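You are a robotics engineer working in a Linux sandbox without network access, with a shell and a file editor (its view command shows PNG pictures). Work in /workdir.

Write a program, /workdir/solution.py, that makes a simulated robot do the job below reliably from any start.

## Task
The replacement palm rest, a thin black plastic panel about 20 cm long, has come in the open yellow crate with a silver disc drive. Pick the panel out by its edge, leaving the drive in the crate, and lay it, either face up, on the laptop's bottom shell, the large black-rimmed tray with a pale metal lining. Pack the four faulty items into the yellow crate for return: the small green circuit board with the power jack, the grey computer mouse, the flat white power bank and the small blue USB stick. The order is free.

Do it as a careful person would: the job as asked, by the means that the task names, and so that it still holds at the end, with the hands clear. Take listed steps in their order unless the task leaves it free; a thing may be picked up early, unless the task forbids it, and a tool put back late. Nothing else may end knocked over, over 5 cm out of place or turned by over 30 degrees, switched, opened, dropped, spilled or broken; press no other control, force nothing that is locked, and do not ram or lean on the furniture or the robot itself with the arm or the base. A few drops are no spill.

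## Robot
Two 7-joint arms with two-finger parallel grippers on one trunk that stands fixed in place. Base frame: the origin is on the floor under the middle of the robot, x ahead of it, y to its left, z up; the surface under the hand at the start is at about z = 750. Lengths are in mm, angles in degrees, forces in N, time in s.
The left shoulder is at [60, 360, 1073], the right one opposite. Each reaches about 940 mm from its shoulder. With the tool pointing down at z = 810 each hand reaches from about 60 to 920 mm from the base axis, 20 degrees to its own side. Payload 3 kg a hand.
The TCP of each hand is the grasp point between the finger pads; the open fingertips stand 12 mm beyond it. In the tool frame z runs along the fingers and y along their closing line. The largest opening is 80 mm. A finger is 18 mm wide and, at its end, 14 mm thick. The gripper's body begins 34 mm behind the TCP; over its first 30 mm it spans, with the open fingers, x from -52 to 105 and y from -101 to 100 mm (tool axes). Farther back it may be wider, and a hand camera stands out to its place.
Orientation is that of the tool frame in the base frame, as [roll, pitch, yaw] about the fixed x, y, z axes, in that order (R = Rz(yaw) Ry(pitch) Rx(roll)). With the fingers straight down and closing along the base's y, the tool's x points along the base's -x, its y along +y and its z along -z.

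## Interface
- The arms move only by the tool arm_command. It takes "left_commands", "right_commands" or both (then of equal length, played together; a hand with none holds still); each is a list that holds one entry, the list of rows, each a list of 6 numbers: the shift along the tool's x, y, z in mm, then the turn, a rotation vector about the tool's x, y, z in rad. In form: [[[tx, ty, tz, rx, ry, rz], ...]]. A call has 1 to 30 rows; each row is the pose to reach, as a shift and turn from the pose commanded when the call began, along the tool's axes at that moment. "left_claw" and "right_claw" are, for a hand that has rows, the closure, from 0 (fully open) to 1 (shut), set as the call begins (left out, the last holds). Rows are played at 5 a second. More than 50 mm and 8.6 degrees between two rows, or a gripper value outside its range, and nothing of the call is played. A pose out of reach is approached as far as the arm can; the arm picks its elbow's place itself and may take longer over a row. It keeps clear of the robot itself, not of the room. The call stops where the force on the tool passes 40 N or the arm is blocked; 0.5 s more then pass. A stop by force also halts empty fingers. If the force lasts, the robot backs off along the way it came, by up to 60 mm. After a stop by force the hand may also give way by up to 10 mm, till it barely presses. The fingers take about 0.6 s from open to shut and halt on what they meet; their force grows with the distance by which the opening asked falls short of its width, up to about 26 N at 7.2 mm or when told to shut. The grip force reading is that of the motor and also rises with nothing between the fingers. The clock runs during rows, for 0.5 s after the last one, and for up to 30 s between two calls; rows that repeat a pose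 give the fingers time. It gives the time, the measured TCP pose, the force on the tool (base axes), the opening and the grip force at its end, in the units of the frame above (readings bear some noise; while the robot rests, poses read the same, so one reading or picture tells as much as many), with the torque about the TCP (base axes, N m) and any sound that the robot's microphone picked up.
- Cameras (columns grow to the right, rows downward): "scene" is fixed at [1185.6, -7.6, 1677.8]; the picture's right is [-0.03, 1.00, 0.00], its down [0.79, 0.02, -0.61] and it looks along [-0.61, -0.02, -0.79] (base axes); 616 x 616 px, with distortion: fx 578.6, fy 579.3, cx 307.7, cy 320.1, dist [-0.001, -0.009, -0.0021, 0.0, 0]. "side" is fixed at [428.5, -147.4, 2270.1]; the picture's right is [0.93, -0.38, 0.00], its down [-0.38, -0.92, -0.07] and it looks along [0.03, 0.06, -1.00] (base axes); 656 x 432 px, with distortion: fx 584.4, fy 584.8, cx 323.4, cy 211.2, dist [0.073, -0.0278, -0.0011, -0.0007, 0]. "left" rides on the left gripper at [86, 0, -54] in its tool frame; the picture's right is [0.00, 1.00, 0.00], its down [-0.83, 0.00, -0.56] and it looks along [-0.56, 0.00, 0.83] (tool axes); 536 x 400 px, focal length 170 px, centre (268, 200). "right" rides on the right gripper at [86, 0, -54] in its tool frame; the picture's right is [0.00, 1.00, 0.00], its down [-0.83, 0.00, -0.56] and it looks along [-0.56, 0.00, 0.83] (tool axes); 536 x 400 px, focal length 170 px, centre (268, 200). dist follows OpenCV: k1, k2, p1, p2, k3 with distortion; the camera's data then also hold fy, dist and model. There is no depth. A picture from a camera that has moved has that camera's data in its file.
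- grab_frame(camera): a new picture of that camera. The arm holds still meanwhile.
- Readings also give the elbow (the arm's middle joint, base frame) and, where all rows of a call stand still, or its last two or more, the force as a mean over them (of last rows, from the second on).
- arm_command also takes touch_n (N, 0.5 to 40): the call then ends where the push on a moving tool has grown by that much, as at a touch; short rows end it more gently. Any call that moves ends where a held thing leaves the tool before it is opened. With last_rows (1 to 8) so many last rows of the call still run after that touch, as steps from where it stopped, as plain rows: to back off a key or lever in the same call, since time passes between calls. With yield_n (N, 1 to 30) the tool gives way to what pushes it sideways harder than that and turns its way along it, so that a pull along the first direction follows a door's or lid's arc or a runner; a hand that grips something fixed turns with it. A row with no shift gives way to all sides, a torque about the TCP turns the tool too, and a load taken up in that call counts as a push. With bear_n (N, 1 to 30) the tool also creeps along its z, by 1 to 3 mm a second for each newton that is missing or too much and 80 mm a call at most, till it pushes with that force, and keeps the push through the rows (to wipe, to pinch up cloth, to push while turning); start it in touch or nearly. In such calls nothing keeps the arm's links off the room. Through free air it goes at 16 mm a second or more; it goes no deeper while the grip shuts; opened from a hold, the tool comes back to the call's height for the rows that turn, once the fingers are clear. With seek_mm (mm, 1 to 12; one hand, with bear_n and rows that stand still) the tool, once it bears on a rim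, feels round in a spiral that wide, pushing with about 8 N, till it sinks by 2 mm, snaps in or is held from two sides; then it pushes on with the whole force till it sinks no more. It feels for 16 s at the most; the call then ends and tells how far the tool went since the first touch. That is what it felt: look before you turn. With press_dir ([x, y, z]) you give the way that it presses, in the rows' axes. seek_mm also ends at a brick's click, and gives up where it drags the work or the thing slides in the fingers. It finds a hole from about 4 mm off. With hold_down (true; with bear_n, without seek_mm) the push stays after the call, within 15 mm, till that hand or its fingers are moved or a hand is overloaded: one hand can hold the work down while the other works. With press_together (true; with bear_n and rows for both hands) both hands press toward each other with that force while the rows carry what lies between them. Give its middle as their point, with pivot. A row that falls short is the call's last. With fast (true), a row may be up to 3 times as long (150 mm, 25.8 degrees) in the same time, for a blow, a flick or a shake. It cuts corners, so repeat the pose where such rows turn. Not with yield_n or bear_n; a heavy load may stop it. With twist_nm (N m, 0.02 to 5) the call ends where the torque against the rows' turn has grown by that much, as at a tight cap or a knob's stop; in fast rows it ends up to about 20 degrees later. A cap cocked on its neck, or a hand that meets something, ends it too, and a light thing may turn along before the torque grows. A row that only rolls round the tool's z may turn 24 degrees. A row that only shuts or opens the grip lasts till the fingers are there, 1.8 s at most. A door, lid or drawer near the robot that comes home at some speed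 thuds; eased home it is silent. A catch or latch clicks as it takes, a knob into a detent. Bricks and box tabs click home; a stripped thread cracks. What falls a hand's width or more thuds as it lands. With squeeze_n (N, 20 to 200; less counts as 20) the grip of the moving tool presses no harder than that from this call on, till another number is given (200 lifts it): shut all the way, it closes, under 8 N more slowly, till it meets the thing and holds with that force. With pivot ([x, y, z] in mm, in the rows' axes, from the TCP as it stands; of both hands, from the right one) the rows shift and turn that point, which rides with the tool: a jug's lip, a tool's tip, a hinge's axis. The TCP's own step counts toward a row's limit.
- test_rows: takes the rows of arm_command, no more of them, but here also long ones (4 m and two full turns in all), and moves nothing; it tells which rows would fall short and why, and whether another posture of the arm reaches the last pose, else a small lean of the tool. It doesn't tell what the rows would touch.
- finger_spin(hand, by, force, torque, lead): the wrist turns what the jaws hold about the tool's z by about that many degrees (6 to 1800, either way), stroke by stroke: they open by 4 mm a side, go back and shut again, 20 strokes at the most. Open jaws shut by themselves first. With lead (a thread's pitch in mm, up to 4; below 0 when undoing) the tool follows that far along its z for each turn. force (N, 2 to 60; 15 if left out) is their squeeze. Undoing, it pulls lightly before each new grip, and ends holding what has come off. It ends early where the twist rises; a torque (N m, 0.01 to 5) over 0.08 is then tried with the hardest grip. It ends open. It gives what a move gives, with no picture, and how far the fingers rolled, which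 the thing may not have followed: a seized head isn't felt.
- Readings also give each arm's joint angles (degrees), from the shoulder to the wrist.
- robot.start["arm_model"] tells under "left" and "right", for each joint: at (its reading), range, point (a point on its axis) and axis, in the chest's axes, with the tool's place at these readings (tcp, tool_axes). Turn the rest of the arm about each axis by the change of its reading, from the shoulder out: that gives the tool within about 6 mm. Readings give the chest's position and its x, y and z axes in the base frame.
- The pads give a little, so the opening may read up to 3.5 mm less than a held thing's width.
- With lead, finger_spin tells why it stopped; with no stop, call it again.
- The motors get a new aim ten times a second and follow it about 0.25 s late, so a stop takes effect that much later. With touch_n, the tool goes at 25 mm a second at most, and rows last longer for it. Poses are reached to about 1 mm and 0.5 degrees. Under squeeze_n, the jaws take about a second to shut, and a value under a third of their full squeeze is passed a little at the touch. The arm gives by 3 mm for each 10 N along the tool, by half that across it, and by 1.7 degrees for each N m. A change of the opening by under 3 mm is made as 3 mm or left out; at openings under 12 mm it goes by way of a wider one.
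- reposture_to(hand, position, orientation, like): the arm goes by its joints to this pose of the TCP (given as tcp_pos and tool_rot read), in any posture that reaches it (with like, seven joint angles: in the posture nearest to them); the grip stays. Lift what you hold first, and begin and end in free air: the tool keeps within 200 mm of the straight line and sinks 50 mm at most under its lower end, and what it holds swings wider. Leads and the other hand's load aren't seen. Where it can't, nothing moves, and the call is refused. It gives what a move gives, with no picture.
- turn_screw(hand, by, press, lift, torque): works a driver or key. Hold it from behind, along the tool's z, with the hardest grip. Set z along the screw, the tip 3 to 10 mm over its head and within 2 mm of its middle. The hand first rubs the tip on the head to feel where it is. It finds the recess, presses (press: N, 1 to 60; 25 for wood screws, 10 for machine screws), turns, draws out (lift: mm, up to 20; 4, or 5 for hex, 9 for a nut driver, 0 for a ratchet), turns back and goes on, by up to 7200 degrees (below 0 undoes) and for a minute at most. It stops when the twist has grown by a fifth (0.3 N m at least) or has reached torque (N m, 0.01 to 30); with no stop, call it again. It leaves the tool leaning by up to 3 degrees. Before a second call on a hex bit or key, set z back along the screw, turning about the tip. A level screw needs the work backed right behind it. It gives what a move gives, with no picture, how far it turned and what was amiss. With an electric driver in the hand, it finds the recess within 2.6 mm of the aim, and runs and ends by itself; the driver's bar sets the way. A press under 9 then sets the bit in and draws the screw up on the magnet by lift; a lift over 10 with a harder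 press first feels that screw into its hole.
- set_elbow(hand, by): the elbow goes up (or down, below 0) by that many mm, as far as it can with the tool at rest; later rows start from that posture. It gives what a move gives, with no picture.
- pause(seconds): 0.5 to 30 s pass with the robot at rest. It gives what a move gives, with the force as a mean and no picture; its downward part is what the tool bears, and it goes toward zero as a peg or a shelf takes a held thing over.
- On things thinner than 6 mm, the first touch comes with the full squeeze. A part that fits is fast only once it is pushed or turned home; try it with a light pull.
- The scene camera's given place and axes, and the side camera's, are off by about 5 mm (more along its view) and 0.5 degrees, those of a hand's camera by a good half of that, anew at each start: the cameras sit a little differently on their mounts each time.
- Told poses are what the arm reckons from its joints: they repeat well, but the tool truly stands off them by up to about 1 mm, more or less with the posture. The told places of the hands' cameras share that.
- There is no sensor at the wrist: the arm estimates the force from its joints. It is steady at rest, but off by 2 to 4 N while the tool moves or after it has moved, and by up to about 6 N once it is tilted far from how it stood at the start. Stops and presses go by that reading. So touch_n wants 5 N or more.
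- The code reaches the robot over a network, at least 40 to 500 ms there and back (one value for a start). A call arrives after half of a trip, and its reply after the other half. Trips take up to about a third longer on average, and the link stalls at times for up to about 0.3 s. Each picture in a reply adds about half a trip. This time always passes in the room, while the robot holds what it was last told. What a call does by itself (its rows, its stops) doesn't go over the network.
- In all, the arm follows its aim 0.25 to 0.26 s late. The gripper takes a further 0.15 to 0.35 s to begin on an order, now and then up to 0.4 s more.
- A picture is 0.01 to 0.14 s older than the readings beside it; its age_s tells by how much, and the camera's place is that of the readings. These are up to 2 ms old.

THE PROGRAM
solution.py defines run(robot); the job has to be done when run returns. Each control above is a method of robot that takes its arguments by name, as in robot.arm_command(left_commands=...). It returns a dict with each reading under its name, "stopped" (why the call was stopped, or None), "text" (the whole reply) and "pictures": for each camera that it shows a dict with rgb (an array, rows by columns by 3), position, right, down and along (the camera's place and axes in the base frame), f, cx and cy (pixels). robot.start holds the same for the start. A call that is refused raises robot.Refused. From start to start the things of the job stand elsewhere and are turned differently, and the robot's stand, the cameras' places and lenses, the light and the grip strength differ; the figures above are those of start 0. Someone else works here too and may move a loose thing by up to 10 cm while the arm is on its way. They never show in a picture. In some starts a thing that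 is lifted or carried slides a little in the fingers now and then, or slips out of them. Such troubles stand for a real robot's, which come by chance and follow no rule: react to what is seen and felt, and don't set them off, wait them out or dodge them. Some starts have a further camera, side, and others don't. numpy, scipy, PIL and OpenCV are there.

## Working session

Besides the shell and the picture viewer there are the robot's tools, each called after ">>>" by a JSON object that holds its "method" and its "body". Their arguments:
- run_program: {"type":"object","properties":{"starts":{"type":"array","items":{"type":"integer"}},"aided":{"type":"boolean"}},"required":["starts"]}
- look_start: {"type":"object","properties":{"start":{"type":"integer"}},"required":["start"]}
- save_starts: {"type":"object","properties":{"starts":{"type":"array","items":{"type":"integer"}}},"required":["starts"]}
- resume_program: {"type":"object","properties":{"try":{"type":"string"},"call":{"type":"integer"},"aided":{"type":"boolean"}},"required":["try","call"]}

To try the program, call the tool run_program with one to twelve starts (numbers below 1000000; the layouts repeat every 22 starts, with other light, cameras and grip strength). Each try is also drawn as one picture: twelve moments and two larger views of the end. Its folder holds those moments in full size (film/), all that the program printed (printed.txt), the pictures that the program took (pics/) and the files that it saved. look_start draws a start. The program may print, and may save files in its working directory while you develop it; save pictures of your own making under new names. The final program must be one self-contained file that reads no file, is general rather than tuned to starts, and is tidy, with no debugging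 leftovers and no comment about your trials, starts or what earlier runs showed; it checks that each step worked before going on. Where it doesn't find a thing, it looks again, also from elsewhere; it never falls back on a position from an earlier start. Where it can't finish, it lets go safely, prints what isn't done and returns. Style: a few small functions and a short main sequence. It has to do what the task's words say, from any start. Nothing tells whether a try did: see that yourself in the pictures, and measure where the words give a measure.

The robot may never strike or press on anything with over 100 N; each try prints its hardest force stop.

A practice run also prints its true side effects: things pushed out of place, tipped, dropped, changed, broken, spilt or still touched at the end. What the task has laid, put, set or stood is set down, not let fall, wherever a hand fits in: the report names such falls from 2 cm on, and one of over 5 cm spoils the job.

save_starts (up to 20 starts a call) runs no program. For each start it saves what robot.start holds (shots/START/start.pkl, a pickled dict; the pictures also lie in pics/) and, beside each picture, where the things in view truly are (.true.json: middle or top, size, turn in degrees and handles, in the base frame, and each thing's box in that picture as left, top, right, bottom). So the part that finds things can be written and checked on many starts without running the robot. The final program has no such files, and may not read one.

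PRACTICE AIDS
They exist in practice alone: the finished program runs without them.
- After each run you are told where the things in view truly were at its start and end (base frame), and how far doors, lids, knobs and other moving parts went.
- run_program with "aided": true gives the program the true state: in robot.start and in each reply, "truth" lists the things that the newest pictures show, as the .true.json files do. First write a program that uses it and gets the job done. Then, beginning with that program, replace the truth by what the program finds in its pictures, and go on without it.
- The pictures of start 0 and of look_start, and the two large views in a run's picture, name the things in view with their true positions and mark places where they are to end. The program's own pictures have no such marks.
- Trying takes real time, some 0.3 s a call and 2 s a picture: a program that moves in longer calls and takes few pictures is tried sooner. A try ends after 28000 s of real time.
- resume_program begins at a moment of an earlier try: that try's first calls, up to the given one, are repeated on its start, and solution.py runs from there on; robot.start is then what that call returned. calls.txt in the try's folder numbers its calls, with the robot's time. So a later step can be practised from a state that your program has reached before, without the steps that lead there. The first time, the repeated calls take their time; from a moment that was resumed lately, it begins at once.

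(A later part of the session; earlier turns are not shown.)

```bash
cd /workdir; cat src/f_panel.py
```

```text
# ---------------------------------------------------------------- what is known of the bench

@dataclass
class Scene:
    """Where things were last seen: the crate, the panel and the drive on that; flat things by their shape;
    and what is in or beside the crate, as solids in its frame."""
    crate: np.ndarray = None
    panel: np.ndarray = None
    drive: np.ndarray = None
    places: dict = field(default_factory=dict)
    packed: dict = field(default_factory=dict)
    beside: list = field(default_factory=list)
    panel_taken: bool = False

    def walls(self):
        return [block(low, high, self.crate) for low, high in CRATE_WALLS + self.beside]

    def solids(self, but=None):
        return [BENCH, *self.walls(), *(shape.solid(T) for shape, T in self.places.items() if shape is not but)]

    def gap(self, points):
        """How far each point is from the crate's walls, as seen from above."""
        return np.min([norm((abs(apply(inv(T), points)) - half)[..., :2].clip(0), axis=-1) for T, half in self.walls()], 0)

    def in_crate(self, points):
        return np.all(abs(apply(inv(self.crate), points))[..., :2] < [CRATE_X, CRATE_Y], -1)

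    def outside(self, points):
        return ~self.in_crate(points)

    def panel_is_laid(self):
        return abs(self.panel[2, 2]) > 0.98 and np.all(abs(offset(self.places[SHELL], self.panel)[:3]) < [62, 35, 60])


# ---------------------------------------------------------------- the panel

# A frame on each edge of the panel, x pointing out and z out of the lipped face; then the same from the plain face.
# Along the first stands a row of clips, which the drive can't slide over.
EDGES = spin(Z, 90.0 * np.arange(4)) @ shift([PANEL_X, PANEL_Y] * 2)
EDGES = np.concatenate([EDGES, EDGES @ shift(z=PANEL_THICK) @ spin(X, 180)])
# Across the crate, height and tilt of the panel's lower edge, as the drive is eased down the far wall to the floor.
RAMP = np.array([(59, 150, 0), (59, 120, 8), (59, 100, 14), (58, 86, 20), (54, 60, 33), (49, 35, 46), (42, 10, 56), (0, 7, 70), (-40, 7, 80), (-40, 150, 80)])
# The same for first shoving the foot of a drive that already stands in the crate to the far wall.
SHOVE = (50, 7, 52)
# The strips between the panel's window and its edges that the fingers can span: direction, middle and width.
STRIPS = [(0, 63, -11, 51), (180, 58, 11, 61), (270, 68, 5, 66)]
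PANEL_OPENING, SHELL_FLOOR, CARRY = 32, 22, 1100
SHELL_PARTS = [([-168, -118, 0], [168, 118, SHELL_FLOOR]), *(([x, -118, 0], [x + 6, 118, 35]) for x in (-168, 162)),
               *(([-168, y, 0], [168, y + 6, 35]) for y in (-118, 112))]


def ramp(crate, edge, wall, keys=RAMP, swing=0):
    """The panel's poses on the ramp; with a swing it starts out turned toward one end of the crate, to spare the arm's reach."""
    across, height, tilt = keys.T
    skew = np.interp(tilt, [0, 25], [swing, 0])
    foot = shift(across - 1.5 * abs(skew), -swing * (edge % 2), height + 0.6 * abs(skew)) @ spin(Z, skew) @ spin(Y, tilt)
    return crate @ spin(Z, wall) @ foot @ inv(EDGES[edge])


def way_out(keys, edge):
    """The last of the ramp's poses; over the lipped edge the panel leaves corner last, to pass the drive's eject button."""
    if edge % 4 != 1:
        return [*keys]
    corner = pose([*PANEL_OUTLINE[2], 0])
    askew = shift(6) @ corner @ spin(Z, -14) @ inv(corner)
    return [*keys[:-1], shift(z=30) @ keys[-2] @ askew, keys[-1] @ askew]


def panel_routes(scene):
    """Ways to take the panel away and leave the drive: each as the panel's key poses and a cost."""
    crate, panel = scene.crate, scene.panel
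    edges = inv(crate) @ panel @ EDGES
    upward = np.nonzero(edges[:, 2, 2] > 0)[0]
    if abs(panel[2, 2]) > 0.9:
        if scene.drive is None:
            return [([panel, shift(z=60) @ panel], 0)]
        routes = []
        for edge, wall, swing, lift in itertools.product(upward[upward > 0], (0, 180), (0, -18, 18), (22, 70, 120)):
            keys, lifted = way_out(ramp(crate, edge, wall, swing=swing), edge), shift(z=lift) @ panel
            cost = 0.08 * lift + 0.03 * norm(offset(panel, keys[0])[3:]) + (3, 6, 3, 0)[edge % 4] + 0.4 * abs(swing)
            if clearance(path_through(keys, 20, 6), PANEL, scene.walls()).min() > 2:
                routes.append(([panel, lifted, raised(keys[0], lifted[2, 3]), *keys], cost))
        return routes
    edge = upward[edges[upward, 2, 3].argmin()]
    foot, wall = edges[edge, :3, 3], 180 * (edges[edge, 0, 0] < 0)
    if scene.in_crate(apply(crate, foot)):
        keys = RAMP[-2:].copy() if scene.drive is None else np.vstack([SHOVE, RAMP[-3:]])
        keys[:, 1] = keys[:, 1].clip(foot[2])
        return [([panel, shift(z=3) @ panel, *way_out(ramp(crate, edge, wall, keys), edge)], 0)]
    slope = -(crate @ edges[edge])[:3, 0]
    return [([panel, pose(10 * unit(slope + Z)) @ panel, pose(160 / slope[2] * slope) @ panel], 0)]


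def panel_grips():
    """Pinches all round the panel's edge, as tool poses in its frame, and their costs."""
    edge, along, angle, depth, roll = combinations(range(4), np.arange(-90, 91, 15), np.arange(-60, 61, 10), [11, 20], [-90, 90])
    grips = EDGES[edge.astype(int)] @ shift(-depth, along, PANEL_THICK / 2) @ spin(Z, angle) @ spin(Y, -90) @ spin(Z, roll)
    pads = np.float32(apply(grips, [[-8, 0, -2], [8, 0, -2], [0, 0, 10]])[..., :2])
    inside = np.array([[cv2.pointPolygonTest(np.float32(PANEL_OUTLINE), point, True) for point in pad] for pad in pads]).min(1)
    good = (inside > 3) & (clearance(grips, hand(PANEL_OPENING), PANEL) > 5)
    return grips[good], (0.06 * abs(along) + 0.08 * abs(angle) + 0.5 * (9 - inside).clip(0) + 0.3 * (depth - 11))[good]


def panel_paths(scene, grips):
    """Tool paths that come down beside the panel, pinch it and take it away, with their costs and the numbers of their grips."""
    near = scene.panel @ grips @ shift(z=-40)
    inward = np.concatenate([raised(near, HIGH)[:, None], blend(raised(near, HIGH), near, 8), blend(near, scene.panel @ grips, 3)], 1)
    load = [] if scene.drive is None else [DRIVE.solid(scene.drive)]
    way_in = clearance(inward, hand(PANEL_OPENING - 4), scene.solids() + load).min(1)
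    paths, costs, holds = [], [], []
    for keys, cost in panel_routes(scene):
        outward, room = path_through(keys, 25, 8)[None] @ grips[:, None], way_in.copy()
        for poses in outward.swapaxes(0, 1)[::-1]:
            free = room > 2
            room[free] = np.minimum(room[free], clearance(poses[free], hand(PANEL_THICK), scene.solids()))
        for n in np.nonzero(room > 2)[0]:
            paths.append(np.concatenate([inward[n], outward[n]]))
            costs.append(cost + 1.5 * (10 - min(room[n], 10)))
            holds.append(n)
    return paths, costs, holds


def lay_paths(scene, grip):
    """Tool paths that stand the panel's far edge on the shell, lower its near edge on the open lower finger
    and draw that out, ever steeper; and their costs."""
    far = (EDGES[:4, :3, 0] @ grip[:3, 2]).argmax()
    face, yaw, aside, tilt, skew = combinations([0, 4], [0, 90, 180, 270], [0, -45, 45], [30, 40], [0, -25, 25])
    depth, held = 2 * (PANEL_X, PANEL_Y)[far % 2], inv(EDGES[far + face.astype(int)]) @ grip
    foot, down = scene.places[SHELL] @ shift(aside, 0, SHELL_FLOOR) @ spin(Z, yaw) @ shift(depth / 2 - 4), -np.sign(held[:, 2, 1])
    standing, tip = foot @ spin(Y, tilt) @ held, shift(0, 40 * down, 12)
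    low, out = (foot @ shift(under - depth, held[:, 1, 3].clip(-70, 70), 25) @ spin(Z, skew) @ spin(Y, 90 + pitch) @ spin(Z, -90 * down)
                for under, pitch in ((18, 55), (-22, 78)))
    way_down = np.concatenate([raised(standing, CARRY)[:, None], blend(raised(standing, CARRY), standing, 10)], 1)
    release = np.concatenate([blend(standing @ tip, low, 8), blend(low, out, 4), blend(out, shift(z=70) @ out, 2)], 1) @ inv(tip)[:, None]
    room = np.minimum(clearance(way_down, hand(PANEL_THICK), scene.solids()).min(1), clearance(release, hand(80), scene.solids(but=SHELL)).min(1))
    costs = 0.1 * abs(aside) + 0.3 * (tilt - 30) + 2 * (yaw % 180 > 0) + 0.15 * abs(skew) + (15 - room).clip(0)
    return np.concatenate([way_down, release], 1), np.where(room > 3, costs, np.inf)


def take_panel(arms, scene):
    """Pinch the panel's edge so that it can be laid down later, and take it away from the crate and the drive; gives the arm and its grip."""
    @functools.cache
    def laying(arm, hold):
        ways = best_ways([arm], *lay_paths(scene, grips[hold]), scene.solids())
        return max(ways[0][0] - 10, 0) if ways else np.inf

    grips, grip_costs = panel_grips()
    paths, costs, holds = panel_paths(scene, grips)
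    arm, n = approach(arms, paths, costs + grip_costs[holds], scene.solids(), lambda arm, n: laying(arm, holds[n]))
    path, arm.way_back = paths[n], None
    arm.grip(PANEL_OPENING)
    arm.follow([path[7]])
    if arm.feel(path[8:12:3]):
        raise Setback('something is in the way to the panel')
    if not 5 < arm.grip(0) < 16:
        raise Setback('the fingers missed the panel')
    scene.panel_taken = True
    arm.follow(path[12:], 13, 2.5)
    return arm, grips[holds[n]]


def lay_panel(arm, scene, grip):
    paths, costs = lay_paths(scene, grip)
    path = paths[approach([arm], paths, costs, scene.solids())[1]]
    arm.follow([shift(z=45) @ path[10]])
    arm.feel([shift(z=-4) @ path[10]])
    if arm.width < 5:
        raise Slip('the panel slipped out')
    arm.grip(80)
    arm.follow(path[11:], 8, 3)


def shift_paths(scene):
    """Tool paths that take the lying panel by a strip between its edge and its window and lay it in the middle of the shell;
    with their costs and the strip's width."""
    shell, face = scene.places[SHELL], np.sign(scene.panel[2, 2])
    solids = scene.solids(but=SHELL) + [block(low, high, shell) for low, high in SHELL_PARTS]
    paths, costs, widths = [], [], []
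    for (side, out, along, width), roll, pitch, yaw in itertools.product(STRIPS, (90, 270), (-15, 0, 15, 30, 42), (0, 180)):
        grip = shift(out, along * face, 7 * abs(np.sin(np.radians(pitch))) - 3) @ spin(Z, roll) @ DOWN @ spin(Y, pitch) @ shift(z=-12)
        start = scene.panel @ shift(z=PANEL_THICK / 2) @ spin(Z, side) @ spin(X, 90 - 90 * face) @ grip
        end, near = shell @ shift(z=SHELL_FLOOR + 2) @ spin(Z, yaw) @ grip, pose(35 * face * scene.panel[:3, 2]) @ start
        keys = np.array([raised(near, HOVER), near, start, shift(z=100) @ start, shift(z=130) @ end, shift(z=30) @ end, end])
        paths.append(np.concatenate([keys[:1], *blend(keys[:-1], keys[1:], 6)]))
        room = clearance(paths[-1][:-6], hand(80), solids).min()
        costs.append(0.3 * width + 0.15 * abs(pitch) - 3 * min(room, 6) if room > -5 else np.inf)
        widths.append(width)
    return paths, costs, widths


def shift_panel(arms, scene):
    paths, costs, widths = shift_paths(scene)
    arm, n = approach(arms, paths, costs, scene.solids())
    _, near, start, *carry, end = paths[n][::6]
    arm.follow([near])
    arm.feel([start])
    arm.way_back = paths[n][:11:-1]
    if abs(arm.grip(0) - widths[n]) > 8:
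        raise Setback('the fingers missed the panel')
    arm.follow(carry, 20, 5)
    arm.feel([end])
    arm.grip(min(arm.width + 16, 80))
    arm.follow([shift(z=40) @ arm.pose, raised(arm.pose, HOVER)], 20)
    arm.grip(80)


def prop_drive(arms, scene):
    """Where the drive leans on the panel outside the crate, push its foot in so far that the crate's wall will hold it up."""
    x, y, _ = apply(inv(scene.crate), scene.drive[:3, 3])
    wall = scene.crate @ shift(np.sign(x) * CRATE_X, y) @ spin(Z, 180 * (x > 0))
    lean = np.array([20, 15, 10])
    starts, ends = (wall @ shift(-out, 0, 7) @ DOWN @ spin(Y, -lean) @ shift(z=-12) for out in (135, 68))
    tops = raised(starts, HOVER + 50)
    scene.beside = [([np.sign(x) * CRATE_X, y - 75, 0], [np.sign(x) * (CRATE_X + 65), y + 75, CRATE_RIM - 10])]
    arm, n = approach(arms, np.concatenate([tops[:, None], blend(tops, starts, 9), blend(starts, ends, 3)], 1), 3 * (20 - lean), scene.solids())
    arm.grip(0)
    arm.follow([shift(z=25) @ starts[n]])
    arm.feel([starts[n]])
    arm.feel([ends[n]])
    arm.follow([starts[n], tops[n]], 20)
    arm.grip(80)
```

```bash
cd /workdir; cat src/g_pack.py src/h_main.py
```

```text
# ---------------------------------------------------------------- the faulty items

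def level_under(points, solids, margin=0):
    """The height in the crate of whatever lies under each point, or within a margin of it."""
    level = np.full(points.shape[:-1], CRATE_FLOOR)
    for T, half in solids:
        over = np.all(abs(apply(inv(T), points))[..., :2] < half[:2] + margin, -1)
        level = np.where(over, np.maximum(level, T[2, 3] + half[2]), level)
    return level


@functools.cache
def deepest_poses(opening):
    """Tool poses in the crate's frame with the gripper along it and the camera over a side wall, each as deep as it goes."""
    wall, across, along, pitch = combinations([0, 180], np.arange(-20, 45, 4), np.arange(-71, 2, 6), [0, 8, 16, 24])
    tools, heights = shift(y=along) @ spin(Z, wall) @ shift(-across) @ DOWN @ spin(Y, pitch), np.arange(18, 80, 2)[:, None]
    walls = [(T, half + [3, 2, 0]) for T, half in (block(low, high) for low, high in CRATE_WALLS)]
    floor = ((clearance(shift(z=heights) @ tools, hand(opening), walls) < 0.5) * heights).max(0) + 2
    return (shift(z=floor.clip(18)) @ tools)[floor < 78]


def stow_paths(scene, shape, grips):
    """For each grip, the best tool path down into the crate with the camera over either side wall; and their costs."""
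    _, half = shape.solid(np.eye(4))
    opening = min(round(2 * half @ abs(grips[0, :3, 1])) + 8, 80)
    tools, packed = deepest_poses(opening), scene.packed.values()
    places, fingers = tools @ inv(grips)[:, None], apply(tools, grid([-10, 10], [-opening / 2 - 17, opening / 2 + 17], [12]).reshape(-1, 3))
    corners = apply(places, grid([-1, -0.5, 0, 0.5, 1], [-1, 0, 1], [0, 2]).reshape(-1, 3) * half)
    middles, under = (places @ pose(half * Z))[..., :3, 3], level_under(corners, packed)
    early = np.maximum((under - corners[..., 2]).max(-1), (level_under(fingers, packed) - fingers[..., 2]).max(-1)).clip(0)
    fall, room = middles[..., 2] + early - half[2] - level_under(middles, packed), CRATE_INSIDE - abs(corners[..., 0]).max(-1)
    tight, slopes = half[0] > CRATE_INSIDE - 5, np.degrees(np.arcsin(places[..., 2, 0]))
    cost = 0.2 * fall + (fall - 17).clip(0) + 0.1 * abs(slopes) + 0.25 * under.max(-1) + 0.15 * np.ptp(under, axis=-1)
    across, along = (33, -65) if half[0] < 40 else (0, 0)
    cost += 0.3 * abs(abs(middles[..., 0]) - across) + 0.25 * abs(middles[..., 1] - along)
    cost[room < (-1.5 if tight else 5)] = np.inf
    best = np.stack([np.argsort(np.where(side * tools[:, 0, 0] > 0, cost, np.inf))[:, :10] for side in (-1, 1)], 1)
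    chosen = np.arange(len(grips))[:, None, None], best
    steeper = tight * (np.copysign(np.maximum(abs(slopes[chosen]), 34), slopes[chosen]) - slopes[chosen])
    entries = places[chosen] @ pose(half * Z) @ spin(Y, -steeper) @ pose(-half * Z) @ grips[:, None, None]
    spare = np.maximum(early[chosen], (level_under(corners[chosen], packed, 10) - corners[chosen][..., 2]).max(-1)) + 6
    entries, ends = scene.crate @ shift(z=spare + 1.2 * abs(steeper)) @ entries, scene.crate @ tools[best]
    paths = np.concatenate([blend(raised(entries, HOVER), entries, 6), blend(entries, shift(z=spare) @ ends, 2), ends[..., None, :, :]], -3)
    way_in = clearance(paths[..., 2:8, :, :], hand(opening), scene.walls()).min(-1)
    cost = np.where(way_in > 2, cost[chosen] + (5 - way_in).clip(0), np.inf)
    return paths[(*np.indices(cost.shape[:2]), cost.argmin(-1))][:, :, 3:], cost.min(-1)


def carry_paths(scene, shape, starts, ends, grips):
    """Tool paths from one place to above another, bowed away from the robot and the bench's edge, that hold the thing
    no higher than need be to pass the others and the crate's rim."""
    bow = (460 - (starts + ends)[:, 0, 3] / 2).clip(0, 0.35 * norm((ends - starts)[:, :2, 3], axis=1))
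    tools = shift(np.outer(bow, np.sin(np.linspace(0, np.pi, 15)))) @ np.concatenate([starts[:, None], blend(starts, ends, 14)], 1)
    lowest = apply(tools @ inv(grips)[:, None], grid([-1, 1], [-1, 1], [0]).reshape(-1, 3) * shape.solid(np.eye(4))[1])[..., 2].min(-1)
    wanted = np.interp(scene.gap(tools[..., :3, 3]), [125, 200], [TABLE + CRATE_RIM + 22, TABLE + 55])
    return shift(z=wanted - np.minimum(lowest, tools[..., 2, 3] - 15)) @ tools


def pack_paths(scene, shape):
    """Tool paths that come down round the thing, carry it and lower it into the crate; their costs; and its width in each grip."""
    paths, costs, widths = [], [], []
    place = scene.places[shape]
    for quarter, width, length in ((0, shape.width, shape.length), (90, shape.length + shape.plug, shape.width)):
        if width > 70:
            continue
        reach = np.clip(length / 2 - max(9, 1.4 * shape.radius), 0, 30)
        yaw, along, pitch = combinations([quarter, quarter + 180], np.linspace(-reach, reach, 1 + 2 * int(reach / 7)), [-12, 0, 15, 30, 45])
        tips = spin(Z, yaw) @ shift(along, 0, max(2.5, shape.height - 41) + 9 * abs(np.sin(np.radians(pitch))))
        aims = DOWN @ spin(Y, pitch) @ shift(z=-12)
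        stows, stowing = stow_paths(scene, shape, tips @ aims)
        for skew in (0, -15, 15, -30, 30) if width < 45 and length < 70 else (0, -10, 10) if width < 65 else (0,):
            tools = place @ tips @ spin(Z, skew) @ aims
            ways = np.concatenate([raised(tools, HOVER)[:, None], blend(raised(tools, HOVER), tools, 8)], 1)
            parts = hand(min(width + 30, 80))
            room = np.minimum(clearance(ways, parts, scene.solids(but=shape)[1:]).min(1), 3 * clearance(tools, parts, [shape.solid(place)]) + (width > 45) * abs(skew))
            cost = 0.12 * abs(pitch) + 0.1 * abs(along) + 0.3 * abs(skew) + 0.08 * quarter + (15 - room).clip(0)
            cost[(room < 3) | (clearance(tools, parts, [BENCH]) < 2)] = np.inf
            for side in (0, 1):
                carries = carry_paths(scene, shape, tools, stows[:, side, 0], tips @ aims)
                paths += list(np.concatenate([ways, blend(tools, carries[:, 0], 3)[:, :2], carries, stows[:, side]], 1))
                costs += list(cost + stowing[:, side] + 0.02 * norm(offset(tools, stows[:, side, 0])[:, 3:], axis=1))
                widths += [width] * len(tools)
    return paths, costs, widths


def pick(arms, scene, shape):
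    """Grip a thing on the bench; gives the arm and its path from there into the crate."""
    paths, costs, widths = pack_paths(scene, shape)
    arm, n = approach(arms, paths, costs, scene.solids())
    tool, width, play = paths[n][8], widths[n], 8 + 0.55 * shape.height
    arm.follow([shift(z=min(shape.height, 45) + 15) @ tool], 25)
    place, score = find_shape([arm.view()], shape, scene.places[shape], (play, 12), angles=(-5, 0, 5))
    if arm.doubt < 2 and (score < 0.3 * shape.sure or np.any(abs(offset(place, scene.places[shape])) > [play, 7, 1, 1, 1, 8])):
        raise Setback(f'the {shape.name} has moved')
    if width < 50:
        arm.grip(width + 30)
    if arm.feel([tool]) and arm.pose[2, 3] > tool[2, 3] + 3:
        raise Setback(f'the fingers came down on something beside the {shape.name}')
    arm.way_back, squeeze = paths[n][:7:-1], max(width - 18, 0)
    if not squeeze + 5 < arm.grip(squeeze) < width + 10:
        raise Setback(f'the fingers missed the {shape.name}')
    return arm, paths[n][11:]


def stow(arm, scene, shape, path):
    """Carry the held thing over the crate, lower it until it rests or the hand goes no deeper, and let it go."""
    held, (above, entry, level, end) = arm.width, path[[14, -4, -2, -1]]
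    arm.follow(path[:15], 30, 8)
    if arm.doubt < 2 and crate_has_moved(arm, scene):
        raise Setback('the crate has moved')
    arm.feel([entry, level, end])
    if arm.pose[2, 3] > TABLE + CRATE_RIM - 25:
        raise Setback(f'the {shape.name} caught on the way into the crate')
    if arm.width < min(held - 8, held / 2):
        raise Slip(f'the {shape.name} slipped out')
    del scene.places[shape]
    arm.grip(min(arm.width + 10, 80))
    arm.follow([shift(z=10) @ arm.pose, raised(shift(z=10) @ entry, arm.pose[2, 3] + 10), above], 20, 5)
    arm.grip(80)


def drag_paths(scene, shape):
    """Tool paths that set the shut fingers on top of the thing and draw it along the bench into the open; and their costs."""
    place, others = scene.places[shape], scene.solids(but=shape)[1:]
    heading, far = combinations(range(0, 360, 15), [50, 80, 110, 140])
    moves = pose(far[:, None] * turn(Z, heading)[:, :, 0])
    ends, sweep = (moves @ place)[:, :3, 3], clearance(blend(place, moves @ place, 6), [shape.solid(np.eye(4))], others)
    cost = (130 - scene.gap(ends)).clip(0) + 0.5 * (50 - sweep[:, -1]) + 2 * (5 - sweep).clip(0).sum(1) + 0.1 * far
    cost[abs(ends[:, 0] - 450) > max(abs(place[0, 3] - 450) + 5, 70)] = np.inf
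    along, across, yaw, pitch = combinations([-0.25, 0, 0.25], [-0.2, 0, 0.2], range(0, 360, 30), [-15, 0, 30, 55])
    tips = place @ shift(along * shape.length, across * shape.width, shape.height)
    tools = tips @ spin(Z, yaw) @ DOWN @ spin(Y, pitch) @ shift(9 * np.sign(pitch), 0, -12)
    paths, costs = [], []
    for n in np.argsort(cost)[:3]:
        ways = np.concatenate([raised(tools, HOVER)[:, None], blend(raised(tools, HOVER), tools, 8), blend(tools, moves[n] @ tools, 5)], 1)
        room = clearance(ways, hand(0), [BENCH, *others]).min(1)
        paths += list(ways)
        costs += list(np.where(room > 2, 0.2 * cost[n] + 20 * abs(along) + 30 * abs(across) + 0.08 * abs(pitch) + (8 - room).clip(0), np.inf))
    return paths, costs


def drag(arms, scene, shape):
    """Draw a thing that the hand can't get round away from what is in the way."""
    paths, costs = drag_paths(scene, shape)
    arm, n = approach(arms, paths, costs, scene.solids())
    start, arm.way_back = paths[n][8], None
    move = paths[n][-1] @ inv(start)
    arm.grip(0)
    arm.follow([shift(z=20) @ start], 25)
    if arm.feel([shift(z=-0.6 * shape.height) @ start]):
        pressed = shift(z=-2.5) @ arm.pose
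        arm.follow([pressed, move @ pressed], 8)
        scene.places[shape] = move @ scene.places[shape]
    arm.let_go()

# ---------------------------------------------------------------- looking for things

def survey(arms, scene):
    """Look the bench over, calibrating the hand cameras on the way, and note where things seem to be."""
    views = []
    for arm in arms:
        pictures = [arm.robot.start['pictures'][arm.name]]
        for x, y, distance, elevation, azimuth in ((450, 330, 450, 84, 0), (720, 120, 400, 62, -15), (450, 40, 420, 76, -30)):
            aim(arm, [x, arm.side * y, TABLE], distance, elevation, arm.side * azimuth)
            pictures.append(arm.picture())
        arm.mount = camera_mount(pictures)
        views += [View(picture, arm.mount) for picture in pictures[1:]]
    scene.crate, support = find_crate(views)
    if support < 4:
        raise Setback('the crate is not to be seen')
    for shape in (SHELL, *ITEMS):
        plane, span = (shift(780, 0, TABLE), (220, 250)) if shape is SHELL else (shift(480, 0, TABLE), (300, 680))
        place, score = find_shape(views, shape, plane, span, scene.outside)
        if score > 0.8 * shape.sure:
            scene.places[shape] = place
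    place, score = find_shape(views, DRIVE, scene.crate, (260, 300), lambda points: scene.outside(points) & (points[..., 0] < 560))
    if score > 1.7 * DRIVE.sure:
        scene.places[DRIVE] = place


def look(arm, target, distance, elevation, azimuth):
    """A list with the view of the target from about there, or an empty one if the arm can't get there."""
    try:
        aim(arm, target, distance, elevation, azimuth)
        return [arm.view()]
    except Setback:
        if arm.state['stopped']:
            raise
        return []


def locate_crate(arms, scene):
    """Find the crate from several sides, and from others if need be; gives the views."""
    for aside in (0, 25, -25):
        views = [view for arm in arms for distance, elevation, azimuth in ((320, 66, 10), (320, 80, -50), (340, 56, -95))
                 for view in look(arm, apply(scene.crate, 100 * Z), distance, elevation, arm.side * azimuth + aside)]
        crate, support = find_crate(views) if len(views) > 1 else (None, 0)
        if support > 8:
            scene.crate = crate
            return views
    raise Setback('the crate is not to be seen')


def crate_has_moved(arm, scene):
    crate, support = fit_crate([arm.view()], scene.crate)
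    moved = support < 8 or np.any(abs(offset(crate, scene.crate)) > [4, 6, 1, 1, 1, 2.5])
    if moved:
        locate_crate([arm], scene)
    return moved


def upper_face(panel):
    return panel @ (shift(z=PANEL_THICK) if panel[2, 2] > 0 else spin(X, 180))


def locate_panel(arms, scene):
    """Find the panel on, in or at the crate, and the drive on it; tells whether the panel is there."""
    views = locate_crate(arms[::-1], scene)
    panel, support = find_panel(views, scene.crate)
    if abs(panel[2, 2]) < 0.99:
        face = upper_face(panel)
        for arm in arms:
            views += look(arm, face[:3, 3], 280, 58, np.degrees(np.arctan2(-face[1, 2], -face[0, 2])) - 20 * arm.side)
        panel, support = find_panel(views, scene.crate)
    if support < 22 or gap_to_crate(scene.crate, panel[None])[0] > 22:
        return False
    place, score = find_shape(views, DRIVE, upper_face(panel), (50, 50), angles=range(0, 90, 3))
    scene.panel, scene.drive = panel, place if score > DRIVE.sure else None
    return True


def search(arms, scene, shape, spot):
    """Look at one spot of the bench for a flat thing; gives its likeliest place there, the score and its shape."""
    views = look(arms[int(spot[1] < scene.crate[1, 3])], [*spot, TABLE], 250 + shape.length / 2, 76, 0)
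    limit = scene.places[SHELL][0, 3] - 30 if shape in ITEMS and SHELL in scene.places else np.inf
    if not views:
        return None, 0, shape
    return find_lying(views, shape, shift(*spot, TABLE), (200, 200), lambda points: scene.outside(points) & (points[..., 0] < limit))


def locate(arms, scene, shape, expected, looks=9):
    """Look for a flat thing where it was or is expected, and then at ever farther spots; gives the shape it is found in, if any."""
    for lie in (shape, ON_ITS_SIDE.get(shape)):
        expected = scene.places.pop(lie, expected)
    spots = grid([420, 680], [-450, -150, 150, 450]).reshape(-1, 2)
    for spot in [expected[:2, 3], *spots[np.argsort(norm(spots - expected[:2, 3], axis=1))]][:looks]:
        place, score, lie = search(arms, scene, shape, spot)
        if score > 0.6 * shape.sure and norm(place[:2, 3] - spot) > (100 if lie is shape and score > 1.3 * shape.sure else 30):
            place, score, lie = search(arms, scene, shape, place[:2, 3])
        if score > shape.sure:
            scene.places[lie] = place
            return lie
    return None


def locate_lying_panel(arms, scene, looks):
    """Look for the panel on the shell, then on the bench; unless it lies well, find just how it lies. Tells whether it was seen."""
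    if not locate(arms, scene, PALM_REST, scene.places[SHELL], looks):
        return False
    scene.panel, scene.drive = scene.places.pop(PALM_REST), None
    if scene.panel_is_laid():
        return True
    spot, arm = scene.panel[:3, 3], min(arms, key=lambda arm: arm.pose[2, 3])
    views = [view for elevation, azimuth in ((80, 0), (62, -55), (62, 55)) for view in look(arm, spot, 300, elevation, azimuth)]
    scene.panel, support = find_fallen_panel(views, scene.crate, spot[:2]) if len(views) > 1 else (None, 0)
    return support > 35


def see_packed(arms, scene, shape):
    """Look into the crate for a thing and note where it lies; tells whether it is there."""
    arm = min(arms, key=lambda arm: arm.pose[2, 3])
    views = look(arm, apply(scene.crate, [0, -25, 20]), 290, 82, np.degrees(np.arctan2(-arm.pose[1, 0], -arm.pose[0, 0])))
    for view in views:
        view.hue[view.sat < 0.2], view.sat[view.sat < 0.2] = 205, 0.04
    finds = [find_lying(views, shape, scene.crate @ shift(z=level), (50, 100)) for level in (4, 20, 40) if views]
    place, score, lie = max(finds, key=lambda find: find[1], default=(None, 0, shape))
    if score < 0.6 * shape.sure:
        return False
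    place = inv(scene.crate) @ place
    place[2, 3] = level_under(place[:3, 3], scene.packed.values())
    scene.packed[shape] = lie.solid(place)
    return True


# ---------------------------------------------------------------- the job

def fetch_panel(arms, scene):
    """Take the panel to the shell, after making the drive safe if it leans on the panel outside the crate."""
    outside, lying = scene.outside(scene.panel[:3, 3]), abs(scene.panel[2, 2]) > 0.8
    if outside and lying and scene.drive is None:
        with contextlib.suppress(NoWay):
            return shift_panel(arms, scene)
    if outside and not lying and scene.drive is not None and not scene.beside:
        with contextlib.suppress(NoWay):
            prop_drive(arms, scene)
        if not locate_panel(arms, scene):
            raise Setback('the panel is not to be seen')
    arm, grip = take_panel(arms, scene)
    lay_panel(arm, scene, grip)


def move_panel(arms, scene):
    """Get the panel onto the shell, from wherever it is by now."""
    if SHELL not in scene.places and not locate(arms, scene, SHELL, shift(300) @ scene.crate):
        raise Setback('the shell is not to be seen')
    if not (scene.panel_taken and locate_lying_panel(arms, scene, 2) or locate_panel(arms, scene) or locate_lying_panel(arms, scene, 9)):
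        raise Setback('the panel is not to be seen')
    if not scene.panel_is_laid():
        fetch_panel(arms, scene)
        if not (locate_lying_panel(arms, scene, 1) and scene.panel_is_laid()):
            raise Setback('the panel is not seen lying well on the shell')


def check_drive(arms, scene):
    locate_crate([arms[int(scene.crate[1, 3] < 0)]], scene)
    if not see_packed(arms, scene, DRIVE):
        print('The drive is not seen lying in the crate; it is left where it is.')


def pack(arms, scene, shape):
    """Get a thing into the crate; it may be there already, if it has slipped out over it."""
    if arms[0].doubt:
        locate_crate([min(arms, key=lambda arm: arm.pose[2, 3])], scene)
    if lie := locate(arms, scene, shape, scene.crate):
        try:
            arm, path = pick(arms, scene, lie)
        except NoWay:
            drag(arms, scene, lie)
            raise Setback(f'the {shape.name} had to be drawn into the open first')
        stow(arm, scene, lie, path)
    if not see_packed(arms, scene, shape):
        raise Setback(f'the {shape.name} is not seen in the crate')


def attempt(job, arms, *details):
    """Try a job several times, with ever more variety in the choice of ways; tells whether it was done."""
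    doubts = [0, 1, 1, 1, 8, 16, 24]
    for _ in range(14):
        for arm in arms:
            arm.doubt = doubts[0]
        try:
            job(arms, *details)
            return True
        except Setback as setback:
            print(f'Setback: {setback}')
            doubts = doubts if isinstance(setback, Slip) else doubts[1:]
        for arm in arms:
            with contextlib.suppress(Setback):
                arm.let_go()
        if not doubts:
            break
    return False


def run(robot):
    arms, scene = [Arm(robot, 'left'), Arm(robot, 'right')], Scene()
    arms[0].other, arms[1].other = arms[::-1]
    if not attempt(survey, arms, scene):
        print('Not done: anything, as the crate was not found.')
        return
    if not attempt(move_panel, arms, scene):
        print('Not done: laying the panel on the shell.')
    attempt(check_drive, arms, scene)
    for shape in ITEMS:
        if not attempt(pack, arms, scene, shape):
            print(f'Not done: packing the {shape.name}.')
    for arm in arms:
        with contextlib.suppress(Setback):
            arm.park()
```

```bash
cd /workdir; ./mk src/*.py dev/hook.py; rm -rf /tmp/src_030; cp -r src /tmp/src_030; python -c "import ast;ast.parse(open('solution.py').read())"; cat dev/lg; ls runs | tail -8
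```

```text
#!/bin/bash
# lg RUN [grep -v pattern]
sed 's/stopped in row/row/; s/: the force on the tool changed.*/ TOUCH/; s/np.float64//g; s/array//g; s/\.0\([],]\)/\1/g; s/  */ /g' /workdir/runs/$1/log.txt | grep -v -e 'best_ways (144' -e 'best_ways (25,' -e 'best_ways (1,' -e grab_frame -e 'drive tray' | cut -c1-190
028_start85
028_start86
029_start100
029_start105
029_start107
029_start75
029_start80
029_start99
```

>>> {"method": "run_program", "body": {"starts": [75,66,71,72,74,87], "aided": true}}

```text
start 75: the program ran to its end; ended at 506 s after 202 calls; force stops 0; side effects: none; picture: runs/030_start75/film.png
truly, at the start (base frame, mm): palm rest middle [460.0, -50.0, 881.0], turned -180.0 degrees; laptop bottom shell middle [831.0, -17.0, 775.0], turned 90.0 degrees; power bank middle [441.0, 454.0, 757.0], turned -85.0 degrees; parts bin middle [445.0, -106.0, 812.0], turned -177.0 degrees; power jack board middle [398.0, 216.0, 757.0], turned -152.0 degrees; computer mouse middle [436.0, -336.0, 769.0], turned 24.0 degrees; usb stick middle [486.0, 163.0, 754.0], turned 20.0 degrees; disc drive middle [456.0, -58.0, 890.0], turned -173.0 degrees; disc drive tray middle [452.0, -69.0, 889.0], slid to 0.0 (shut 0.0, open 95.0); tweezers leg middle [652.0, 253.0, 754.0], turned to -0.0 degrees (shut 0.0, open 6.0); tweezers middle [658.0, 256.0, 754.0], turned 90.0 degrees; soldering iron cord middle [832.0, -277.0, 777.0]; steel parts dish middle [730.0, 300.0, 759.0], turned 86.0 degrees
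truly, at the end (base frame, mm): palm rest middle [836.0, 26.0, 789.0], turned -179.0 degrees; laptop bottom shell middle [831.0, -17.0, 775.0], turned 90.0 degrees; power bank middle [439.0, -108.0, 782.0], turned -86.0 degrees; parts bin middle [438.0, -105.0, 812.0], turned -176.0 degrees; power jack board middle [403.0, -49.0, 783.0], turned -176.0 degrees; computer mouse middle [435.0, -109.0, 808.0], turned 89.0 degrees; usb stick middle [413.0, -42.0, 771.0], turned 4.0 degrees
truly, parts that move: disc drive tray slides from 0 (shut) to 95 (open) mm: 0 at the start, 0 to 0 on the way, 0 at the end; tweezers leg turns from 0 (shut) to 6 (open) degrees: -0 at the start, -0 to -0 on the way, -0 at the end; bit case lid turns from 0 (shut) to 180 (open) degrees: 180 at the start, 180 to 180 on the way, 180 at the end; disc drive eject button slides from 0 (shut) to 2 (open) mm: -0 at the start, -0 to -0 on the way, -0 at the end; fan rotor turns from 0 (shut) to 360 (open) degrees: 0 at the start, 0 to 0 on the way, 0 at the end; multimeter dial turns from 0 (shut) to 120 (open) degrees: 0 at the start, 0 to 0 on the way, 0 at the end; bench socket switch turns from -14 (shut) to 14 (open) degrees: -14 at the start, -14 to -14 on the way, -14 at the end; board holder jaw slides from 0 (shut) to 60 (open) mm: -0 at the start, -0 to -0 on the way, -0 at the end
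Setback: the left arm was stopped: stopped in row 4 (left hand): the held thing left the tool; the commanded pose is now the measured one
Setback: the mouse is not seen in the crate
sim 506 s, real 635 s

start 66: the program ran to its end; ended at 365 s after 147 calls; force stops 0; side effects: none; picture: runs/030_start66/film.png
truly, at the start (base frame, mm): palm rest middle [460.0, -50.0, 881.0], turned 180.0 degrees; laptop bottom shell middle [831.0, -17.0, 775.0], turned 90.0 degrees; power bank middle [554.0, 332.0, 758.0], turned -73.0 degrees; parts bin middle [524.0, -16.0, 812.0], turned -130.0 degrees; power jack board middle [392.0, 188.0, 757.0], turned 86.0 degrees; computer mouse middle [456.0, -447.0, 769.0], turned -24.0 degrees; usb stick middle [561.0, 195.0, 754.0], turned 17.0 degrees; disc drive tray middle [452.0, -69.0, 889.0], slid to 0.0 (shut 0.0, open 95.0); disc drive middle [456.0, -58.0, 890.0], turned -173.0 degrees; tweezers leg middle [652.0, 253.0, 754.0], turned to -0.0 degrees (shut 0.0, open 6.0); tweezers middle [658.0, 256.0, 754.0], turned 90.0 degrees; steel parts dish middle [730.0, 300.0, 759.0], turned 86.0 degrees; small plastic cup middle [700.0, 480.0, 772.0], turned 90.0 degrees; soldering iron plug middle [715.0, -470.0, 807.0], turned 90.0 degrees; soldering iron cord middle [832.0, -277.0, 777.0]; foam swab middle [718.0, 534.0, 753.0], turned 1.0 degrees
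truly, at the end (base frame, mm): palm rest middle [851.0, -16.0, 782.0], turned -90.0 degrees; laptop bottom shell middle [831.0, -17.0, 775.0], turned 90.0 degrees; power bank middle [531.0, -9.0, 783.0], turned 139.0 degrees; parts bin middle [531.0, -9.0, 812.0], turned -131.0 degrees; power jack board middle [465.0, -2.0, 774.0], turned 49.0 degrees; computer mouse middle [530.0, -10.0, 810.0], turned 138.0 degrees; usb stick middle [504.0, 49.0, 771.0], turned -133.0 degrees
truly, parts that move: disc drive tray slides from 0 (shut) to 95 (open) mm: 0 at the start, 0 to 0 on the way, 0 at the end; tweezers leg turns from 0 (shut) to 6 (open) degrees: -0 at the start, -0 to -0 on the way, -0 at the end; bit case lid turns from 0 (shut) to 180 (open) degrees: 180 at the start, 180 to 180 on the way, 180 at the end; disc drive eject button slides from 0 (shut) to 2 (open) mm: -0 at the start, -0 to -0 on the way, -0 at the end; bench socket switch turns from -14 (shut) to 14 (open) degrees: -14 at the start, -14 to -14 on the way, -14 at the end; fan rotor turns from 0 (shut) to 360 (open) degrees: 0 at the start, 0 to 0 on the way, -0 at the end; multimeter dial turns from 0 (shut) to 120 (open) degrees: 0 at the start, 0 to 0 on the way, 0 at the end
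sim 365 s, real 458 s

start 71: the program ran to its end; ended at 319 s after 145 calls; force stops 0; side effects: none; picture: runs/030_start71/film.png
truly, at the start (base frame, mm): palm rest middle [360.0, -50.0, 881.0], turned -180.0 degrees; laptop bottom shell middle [731.0, -17.0, 775.0], turned 90.0 degrees; power bank middle [375.0, 356.0, 758.0], turned 112.0 degrees; parts bin middle [406.0, -104.0, 812.0], turned 35.0 degrees; power jack board middle [295.0, 130.0, 757.0], turned 120.0 degrees; computer mouse middle [489.0, -402.0, 769.0], turned 143.0 degrees; usb stick middle [380.0, 269.0, 754.0], turned 168.0 degrees; disc drive tray middle [352.0, -69.0, 889.0], slid to 0.0 (shut 0.0, open 95.0); disc drive middle [356.0, -58.0, 890.0], turned -173.0 degrees; tweezers middle [558.0, 256.0, 754.0], turned 90.0 degrees; tweezers leg middle [552.0, 253.0, 754.0], turned to -0.0 degrees (shut 0.0, open 6.0); steel parts dish middle [630.0, 300.0, 759.0], turned 86.0 degrees; modem card middle [778.0, 265.0, 754.0], turned 78.0 degrees; laptop speaker middle [783.0, 224.0, 756.0], turned 105.0 degrees; small plastic cup middle [600.0, 480.0, 772.0], turned 90.0 degrees; bit case lid middle [815.0, 247.0, 753.0], turned to 180.0 degrees (shut 0.0, open 180.0)
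truly, at the end (base frame, mm): palm rest middle [732.0, -28.0, 786.0], turned -85.0 degrees; laptop bottom shell middle [731.0, -17.0, 775.0], turned 90.0 degrees; power bank middle [398.0, -107.0, 782.0], turned -56.0 degrees; parts bin middle [400.0, -109.0, 812.0], turned 34.0 degrees; power jack board middle [398.0, -170.0, 779.0], turned 30.0 degrees; computer mouse middle [397.0, -110.0, 810.0], turned 129.0 degrees; usb stick middle [411.0, -183.0, 771.0], turned -153.0 degrees
truly, parts that move: disc drive tray slides from 0 (shut) to 95 (open) mm: 0 at the start, 0 to 0 on the way, 0 at the end; tweezers leg turns from 0 (shut) to 6 (open) degrees: -0 at the start, -0 to -0 on the way, -0 at the end; bit case lid turns from 0 (shut) to 180 (open) degrees: 180 at the start, 180 to 180 on the way, 180 at the end; bench socket switch turns from -14 (shut) to 14 (open) degrees: -14 at the start, -14 to -14 on the way, -14 at the end; fan rotor turns from 0 (shut) to 360 (open) degrees: 0 at the start, 0 to 0 on the way, 0 at the end; multimeter dial turns from 0 (shut) to 120 (open) degrees: 0 at the start, 0 to 0 on the way, 0 at the end
sim 319 s, real 386 s

start 72: the program ran to its end; ended at 585 s after 260 calls; force stops 0; side effects: power jack board was let fall 2 cm into its place; picture: runs/030_start72/film.png
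truly, at the start (base frame, mm): palm rest middle [410.0, 0.0, 881.0], turned -180.0 degrees; laptop bottom shell middle [781.0, 33.0, 775.0], turned 90.0 degrees; power bank middle [541.0, 528.0, 758.0], turned -171.0 degrees; parts bin middle [454.0, 16.0, 812.0], turned -99.0 degrees; power jack board middle [387.0, 185.0, 757.0], turned 10.0 degrees; computer mouse middle [405.0, -365.0, 769.0], turned 15.0 degrees; usb stick middle [529.0, 174.0, 754.0], turned 112.0 degrees; disc drive middle [406.0, -8.0, 890.0], turned -173.0 degrees; disc drive tray middle [402.0, -19.0, 889.0], slid to 0.0 (shut 0.0, open 95.0); tweezers leg middle [602.0, 303.0, 754.0], turned to -0.0 degrees (shut 0.0, open 6.0); tweezers middle [608.0, 306.0, 754.0], turned 90.0 degrees; steel parts dish middle [680.0, 350.0, 759.0], turned 86.0 degrees
truly, at the end (base frame, mm): palm rest middle [778.0, 51.0, 785.0], turned 179.0 degrees; laptop bottom shell middle [781.0, 33.0, 775.0], turned 90.0 degrees; power bank middle [455.0, 23.0, 782.0], turned 170.0 degrees; parts bin middle [455.0, 23.0, 812.0], turned -100.0 degrees; power jack board middle [394.0, 1.0, 774.0], turned 76.0 degrees; computer mouse middle [455.0, 25.0, 809.0], turned -12.0 degrees; usb stick middle [368.0, 16.0, 763.0], turned 76.0 degrees
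truly, parts that move: disc drive tray slides from 0 (shut) to 95 (open) mm: 0 at the start, 0 to 0 on the way, 0 at the end; tweezers leg turns from 0 (shut) to 6 (open) degrees: -0 at the start, -0 to -0 on the way, -0 at the end; bit case lid turns from 0 (shut) to 180 (open) degrees: 180 at the start, 180 to 180 on the way, 180 at the end; bench socket switch turns from -14 (shut) to 14 (open) degrees: -14 at the start, -14 to -14 on the way, -14 at the end; disc drive eject button slides from 0 (shut) to 2 (open) mm: -0 at the start, -0 to -0 on the way, -0 at the end; fan rotor turns from 0 (shut) to 360 (open) degrees: 0 at the start, 0 to 0 on the way, 0 at the end; hinge leaf turns from 0 (shut) to 175 (open) degrees: -0 at the start, -0 to -0 on the way, -0 at the end; multimeter dial turns from 0 (shut) to 120 (open) degrees: 0 at the start, 0 to 0 on the way, 0 at the end
Setback: the circuit board is not seen in the crate
Setback: the fingers came down on something beside the power bank
Setback: the fingers came down on something beside the power bank
Setback: the fingers came down on something beside the power bank
Setback: the fingers came down on something beside the power bank
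sim 585 s, real 661 s

start 74: the program ran to its end; ended at 367 s after 164 calls; force stops 0; side effects: none; picture: runs/030_start74/film.png
truly, at the start (base frame, mm): palm rest middle [360.0, -50.0, 881.0], turned -180.0 degrees; laptop bottom shell middle [731.0, -17.0, 775.0], turned 90.0 degrees; power bank middle [468.0, 434.0, 758.0], turned -91.0 degrees; parts bin middle [400.0, -120.0, 812.0], turned 43.0 degrees; power jack board middle [387.0, 208.0, 757.0], turned 31.0 degrees; computer mouse middle [457.0, -330.0, 769.0], turned -86.0 degrees; usb stick middle [320.0, 95.0, 754.0], turned -139.0 degrees; disc drive middle [356.0, -58.0, 890.0], turned -173.0 degrees; disc drive tray middle [352.0, -69.0, 889.0], slid to 0.0 (shut 0.0, open 95.0); soldering iron cord middle [732.0, -277.0, 777.0]; tweezers leg middle [552.0, 253.0, 754.0], turned to -0.0 degrees (shut 0.0, open 6.0); tweezers middle [558.0, 256.0, 754.0], turned 90.0 degrees
truly, at the end (base frame, mm): palm rest middle [734.0, -30.0, 786.0], turned 179.0 degrees; laptop bottom shell middle [731.0, -17.0, 775.0], turned 90.0 degrees; power bank middle [395.0, -123.0, 791.0], turned 133.0 degrees; parts bin middle [395.0, -124.0, 812.0], turned 43.0 degrees; power jack board middle [399.0, -180.0, 778.0], turned 51.0 degrees; computer mouse middle [386.0, -131.0, 818.0], turned -45.0 degrees; usb stick middle [419.0, -192.0, 771.0], turned 43.0 degrees
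truly, parts that move: disc drive tray slides from 0 (shut) to 95 (open) mm: 0 at the start, 0 to 0 on the way, 0 at the end; tweezers leg turns from 0 (shut) to 6 (open) degrees: -0 at the start, -0 to -0 on the way, -0 at the end; bit case lid turns from 0 (shut) to 180 (open) degrees: 180 at the start, 180 to 180 on the way, 180 at the end; bench socket switch turns from -14 (shut) to 14 (open) degrees: -14 at the start, -14 to -14 on the way, -14 at the end; fan rotor turns from 0 (shut) to 360 (open) degrees: 0 at the start, 0 to 0 on the way, 0 at the end; multimeter dial turns from 0 (shut) to 120 (open) degrees: 0 at the start, 0 to 0 on the way, 0 at the end
Setback: the right arm was stopped: stopped in row 14 (right hand): the held thing left the tool; the commanded pose is now the measured one
sim 367 s, real 476 s

start 87: the program ran to its end; ended at 317 s after 143 calls; force stops 0; side effects: none; picture: runs/030_start87/film.png
truly, at the start (base frame, mm): palm rest middle [360.0, -100.0, 881.0], turned -180.0 degrees; laptop bottom shell middle [731.0, -67.0, 775.0], turned 90.0 degrees; power bank middle [397.0, 459.0, 757.0], turned -165.0 degrees; parts bin middle [412.0, -129.0, 812.0], turned -88.0 degrees; power jack board middle [376.0, 294.0, 757.0], turned -54.0 degrees; computer mouse middle [374.0, -367.0, 769.0], turned 31.0 degrees; usb stick middle [505.0, 129.0, 754.0], turned 48.0 degrees; disc drive middle [356.0, -108.0, 890.0], turned -173.0 degrees; disc drive tray middle [352.0, -119.0, 889.0], slid to 0.0 (shut 0.0, open 95.0); small plastic cup middle [600.0, 430.0, 772.0], turned 90.0 degrees; steel parts dish middle [630.0, 250.0, 759.0], turned 86.0 degrees; tweezers leg middle [552.0, 203.0, 754.0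], turned to -0.0 degrees (shut 0.0, open 6.0); tweezers middle [558.0, 206.0, 754.0], turned 90.0 degrees; foam swab middle [618.0, 484.0, 753.0], turned 1.0 degrees
truly, at the end (base frame, mm): palm rest middle [733.0, -27.0, 789.0], turned 180.0 degrees; laptop bottom shell middle [731.0, -67.0, 775.0], turned 90.0 degrees; power bank middle [411.0, -136.0, 783.0], turned -178.0 degrees; parts bin middle [412.0, -136.0, 812.0], turned -88.0 degrees; power jack board middle [321.0, -107.0, 768.0], turned -89.0 degrees; computer mouse middle [411.0, -136.0, 810.0], turned -178.0 degrees; usb stick middle [340.0, -118.0, 763.0], turned -96.0 degrees
truly, parts that move: disc drive tray slides from 0 (shut) to 95 (open) mm: 0 at the start, 0 to 0 on the way, 0 at the end; tweezers leg turns from 0 (shut) to 6 (open) degrees: -0 at the start, -0 to -0 on the way, -0 at the end; bit case lid turns from 0 (shut) to 180 (open) degrees: 180 at the start, 180 to 180 on the way, 180 at the end; bench socket switch turns from -14 (shut) to 14 (open) degrees: -14 at the start, -14 to -14 on the way, -14 at the end; fan rotor turns from 0 (shut) to 360 (open) degrees: 0 at the start, 0 to 0 on the way, 0 at the end; multimeter dial turns from 0 (shut) to 120 (open) degrees: 0 at the start, 0 to 0 on the way, 0 at the end
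sim 317 s, real 426 s
```

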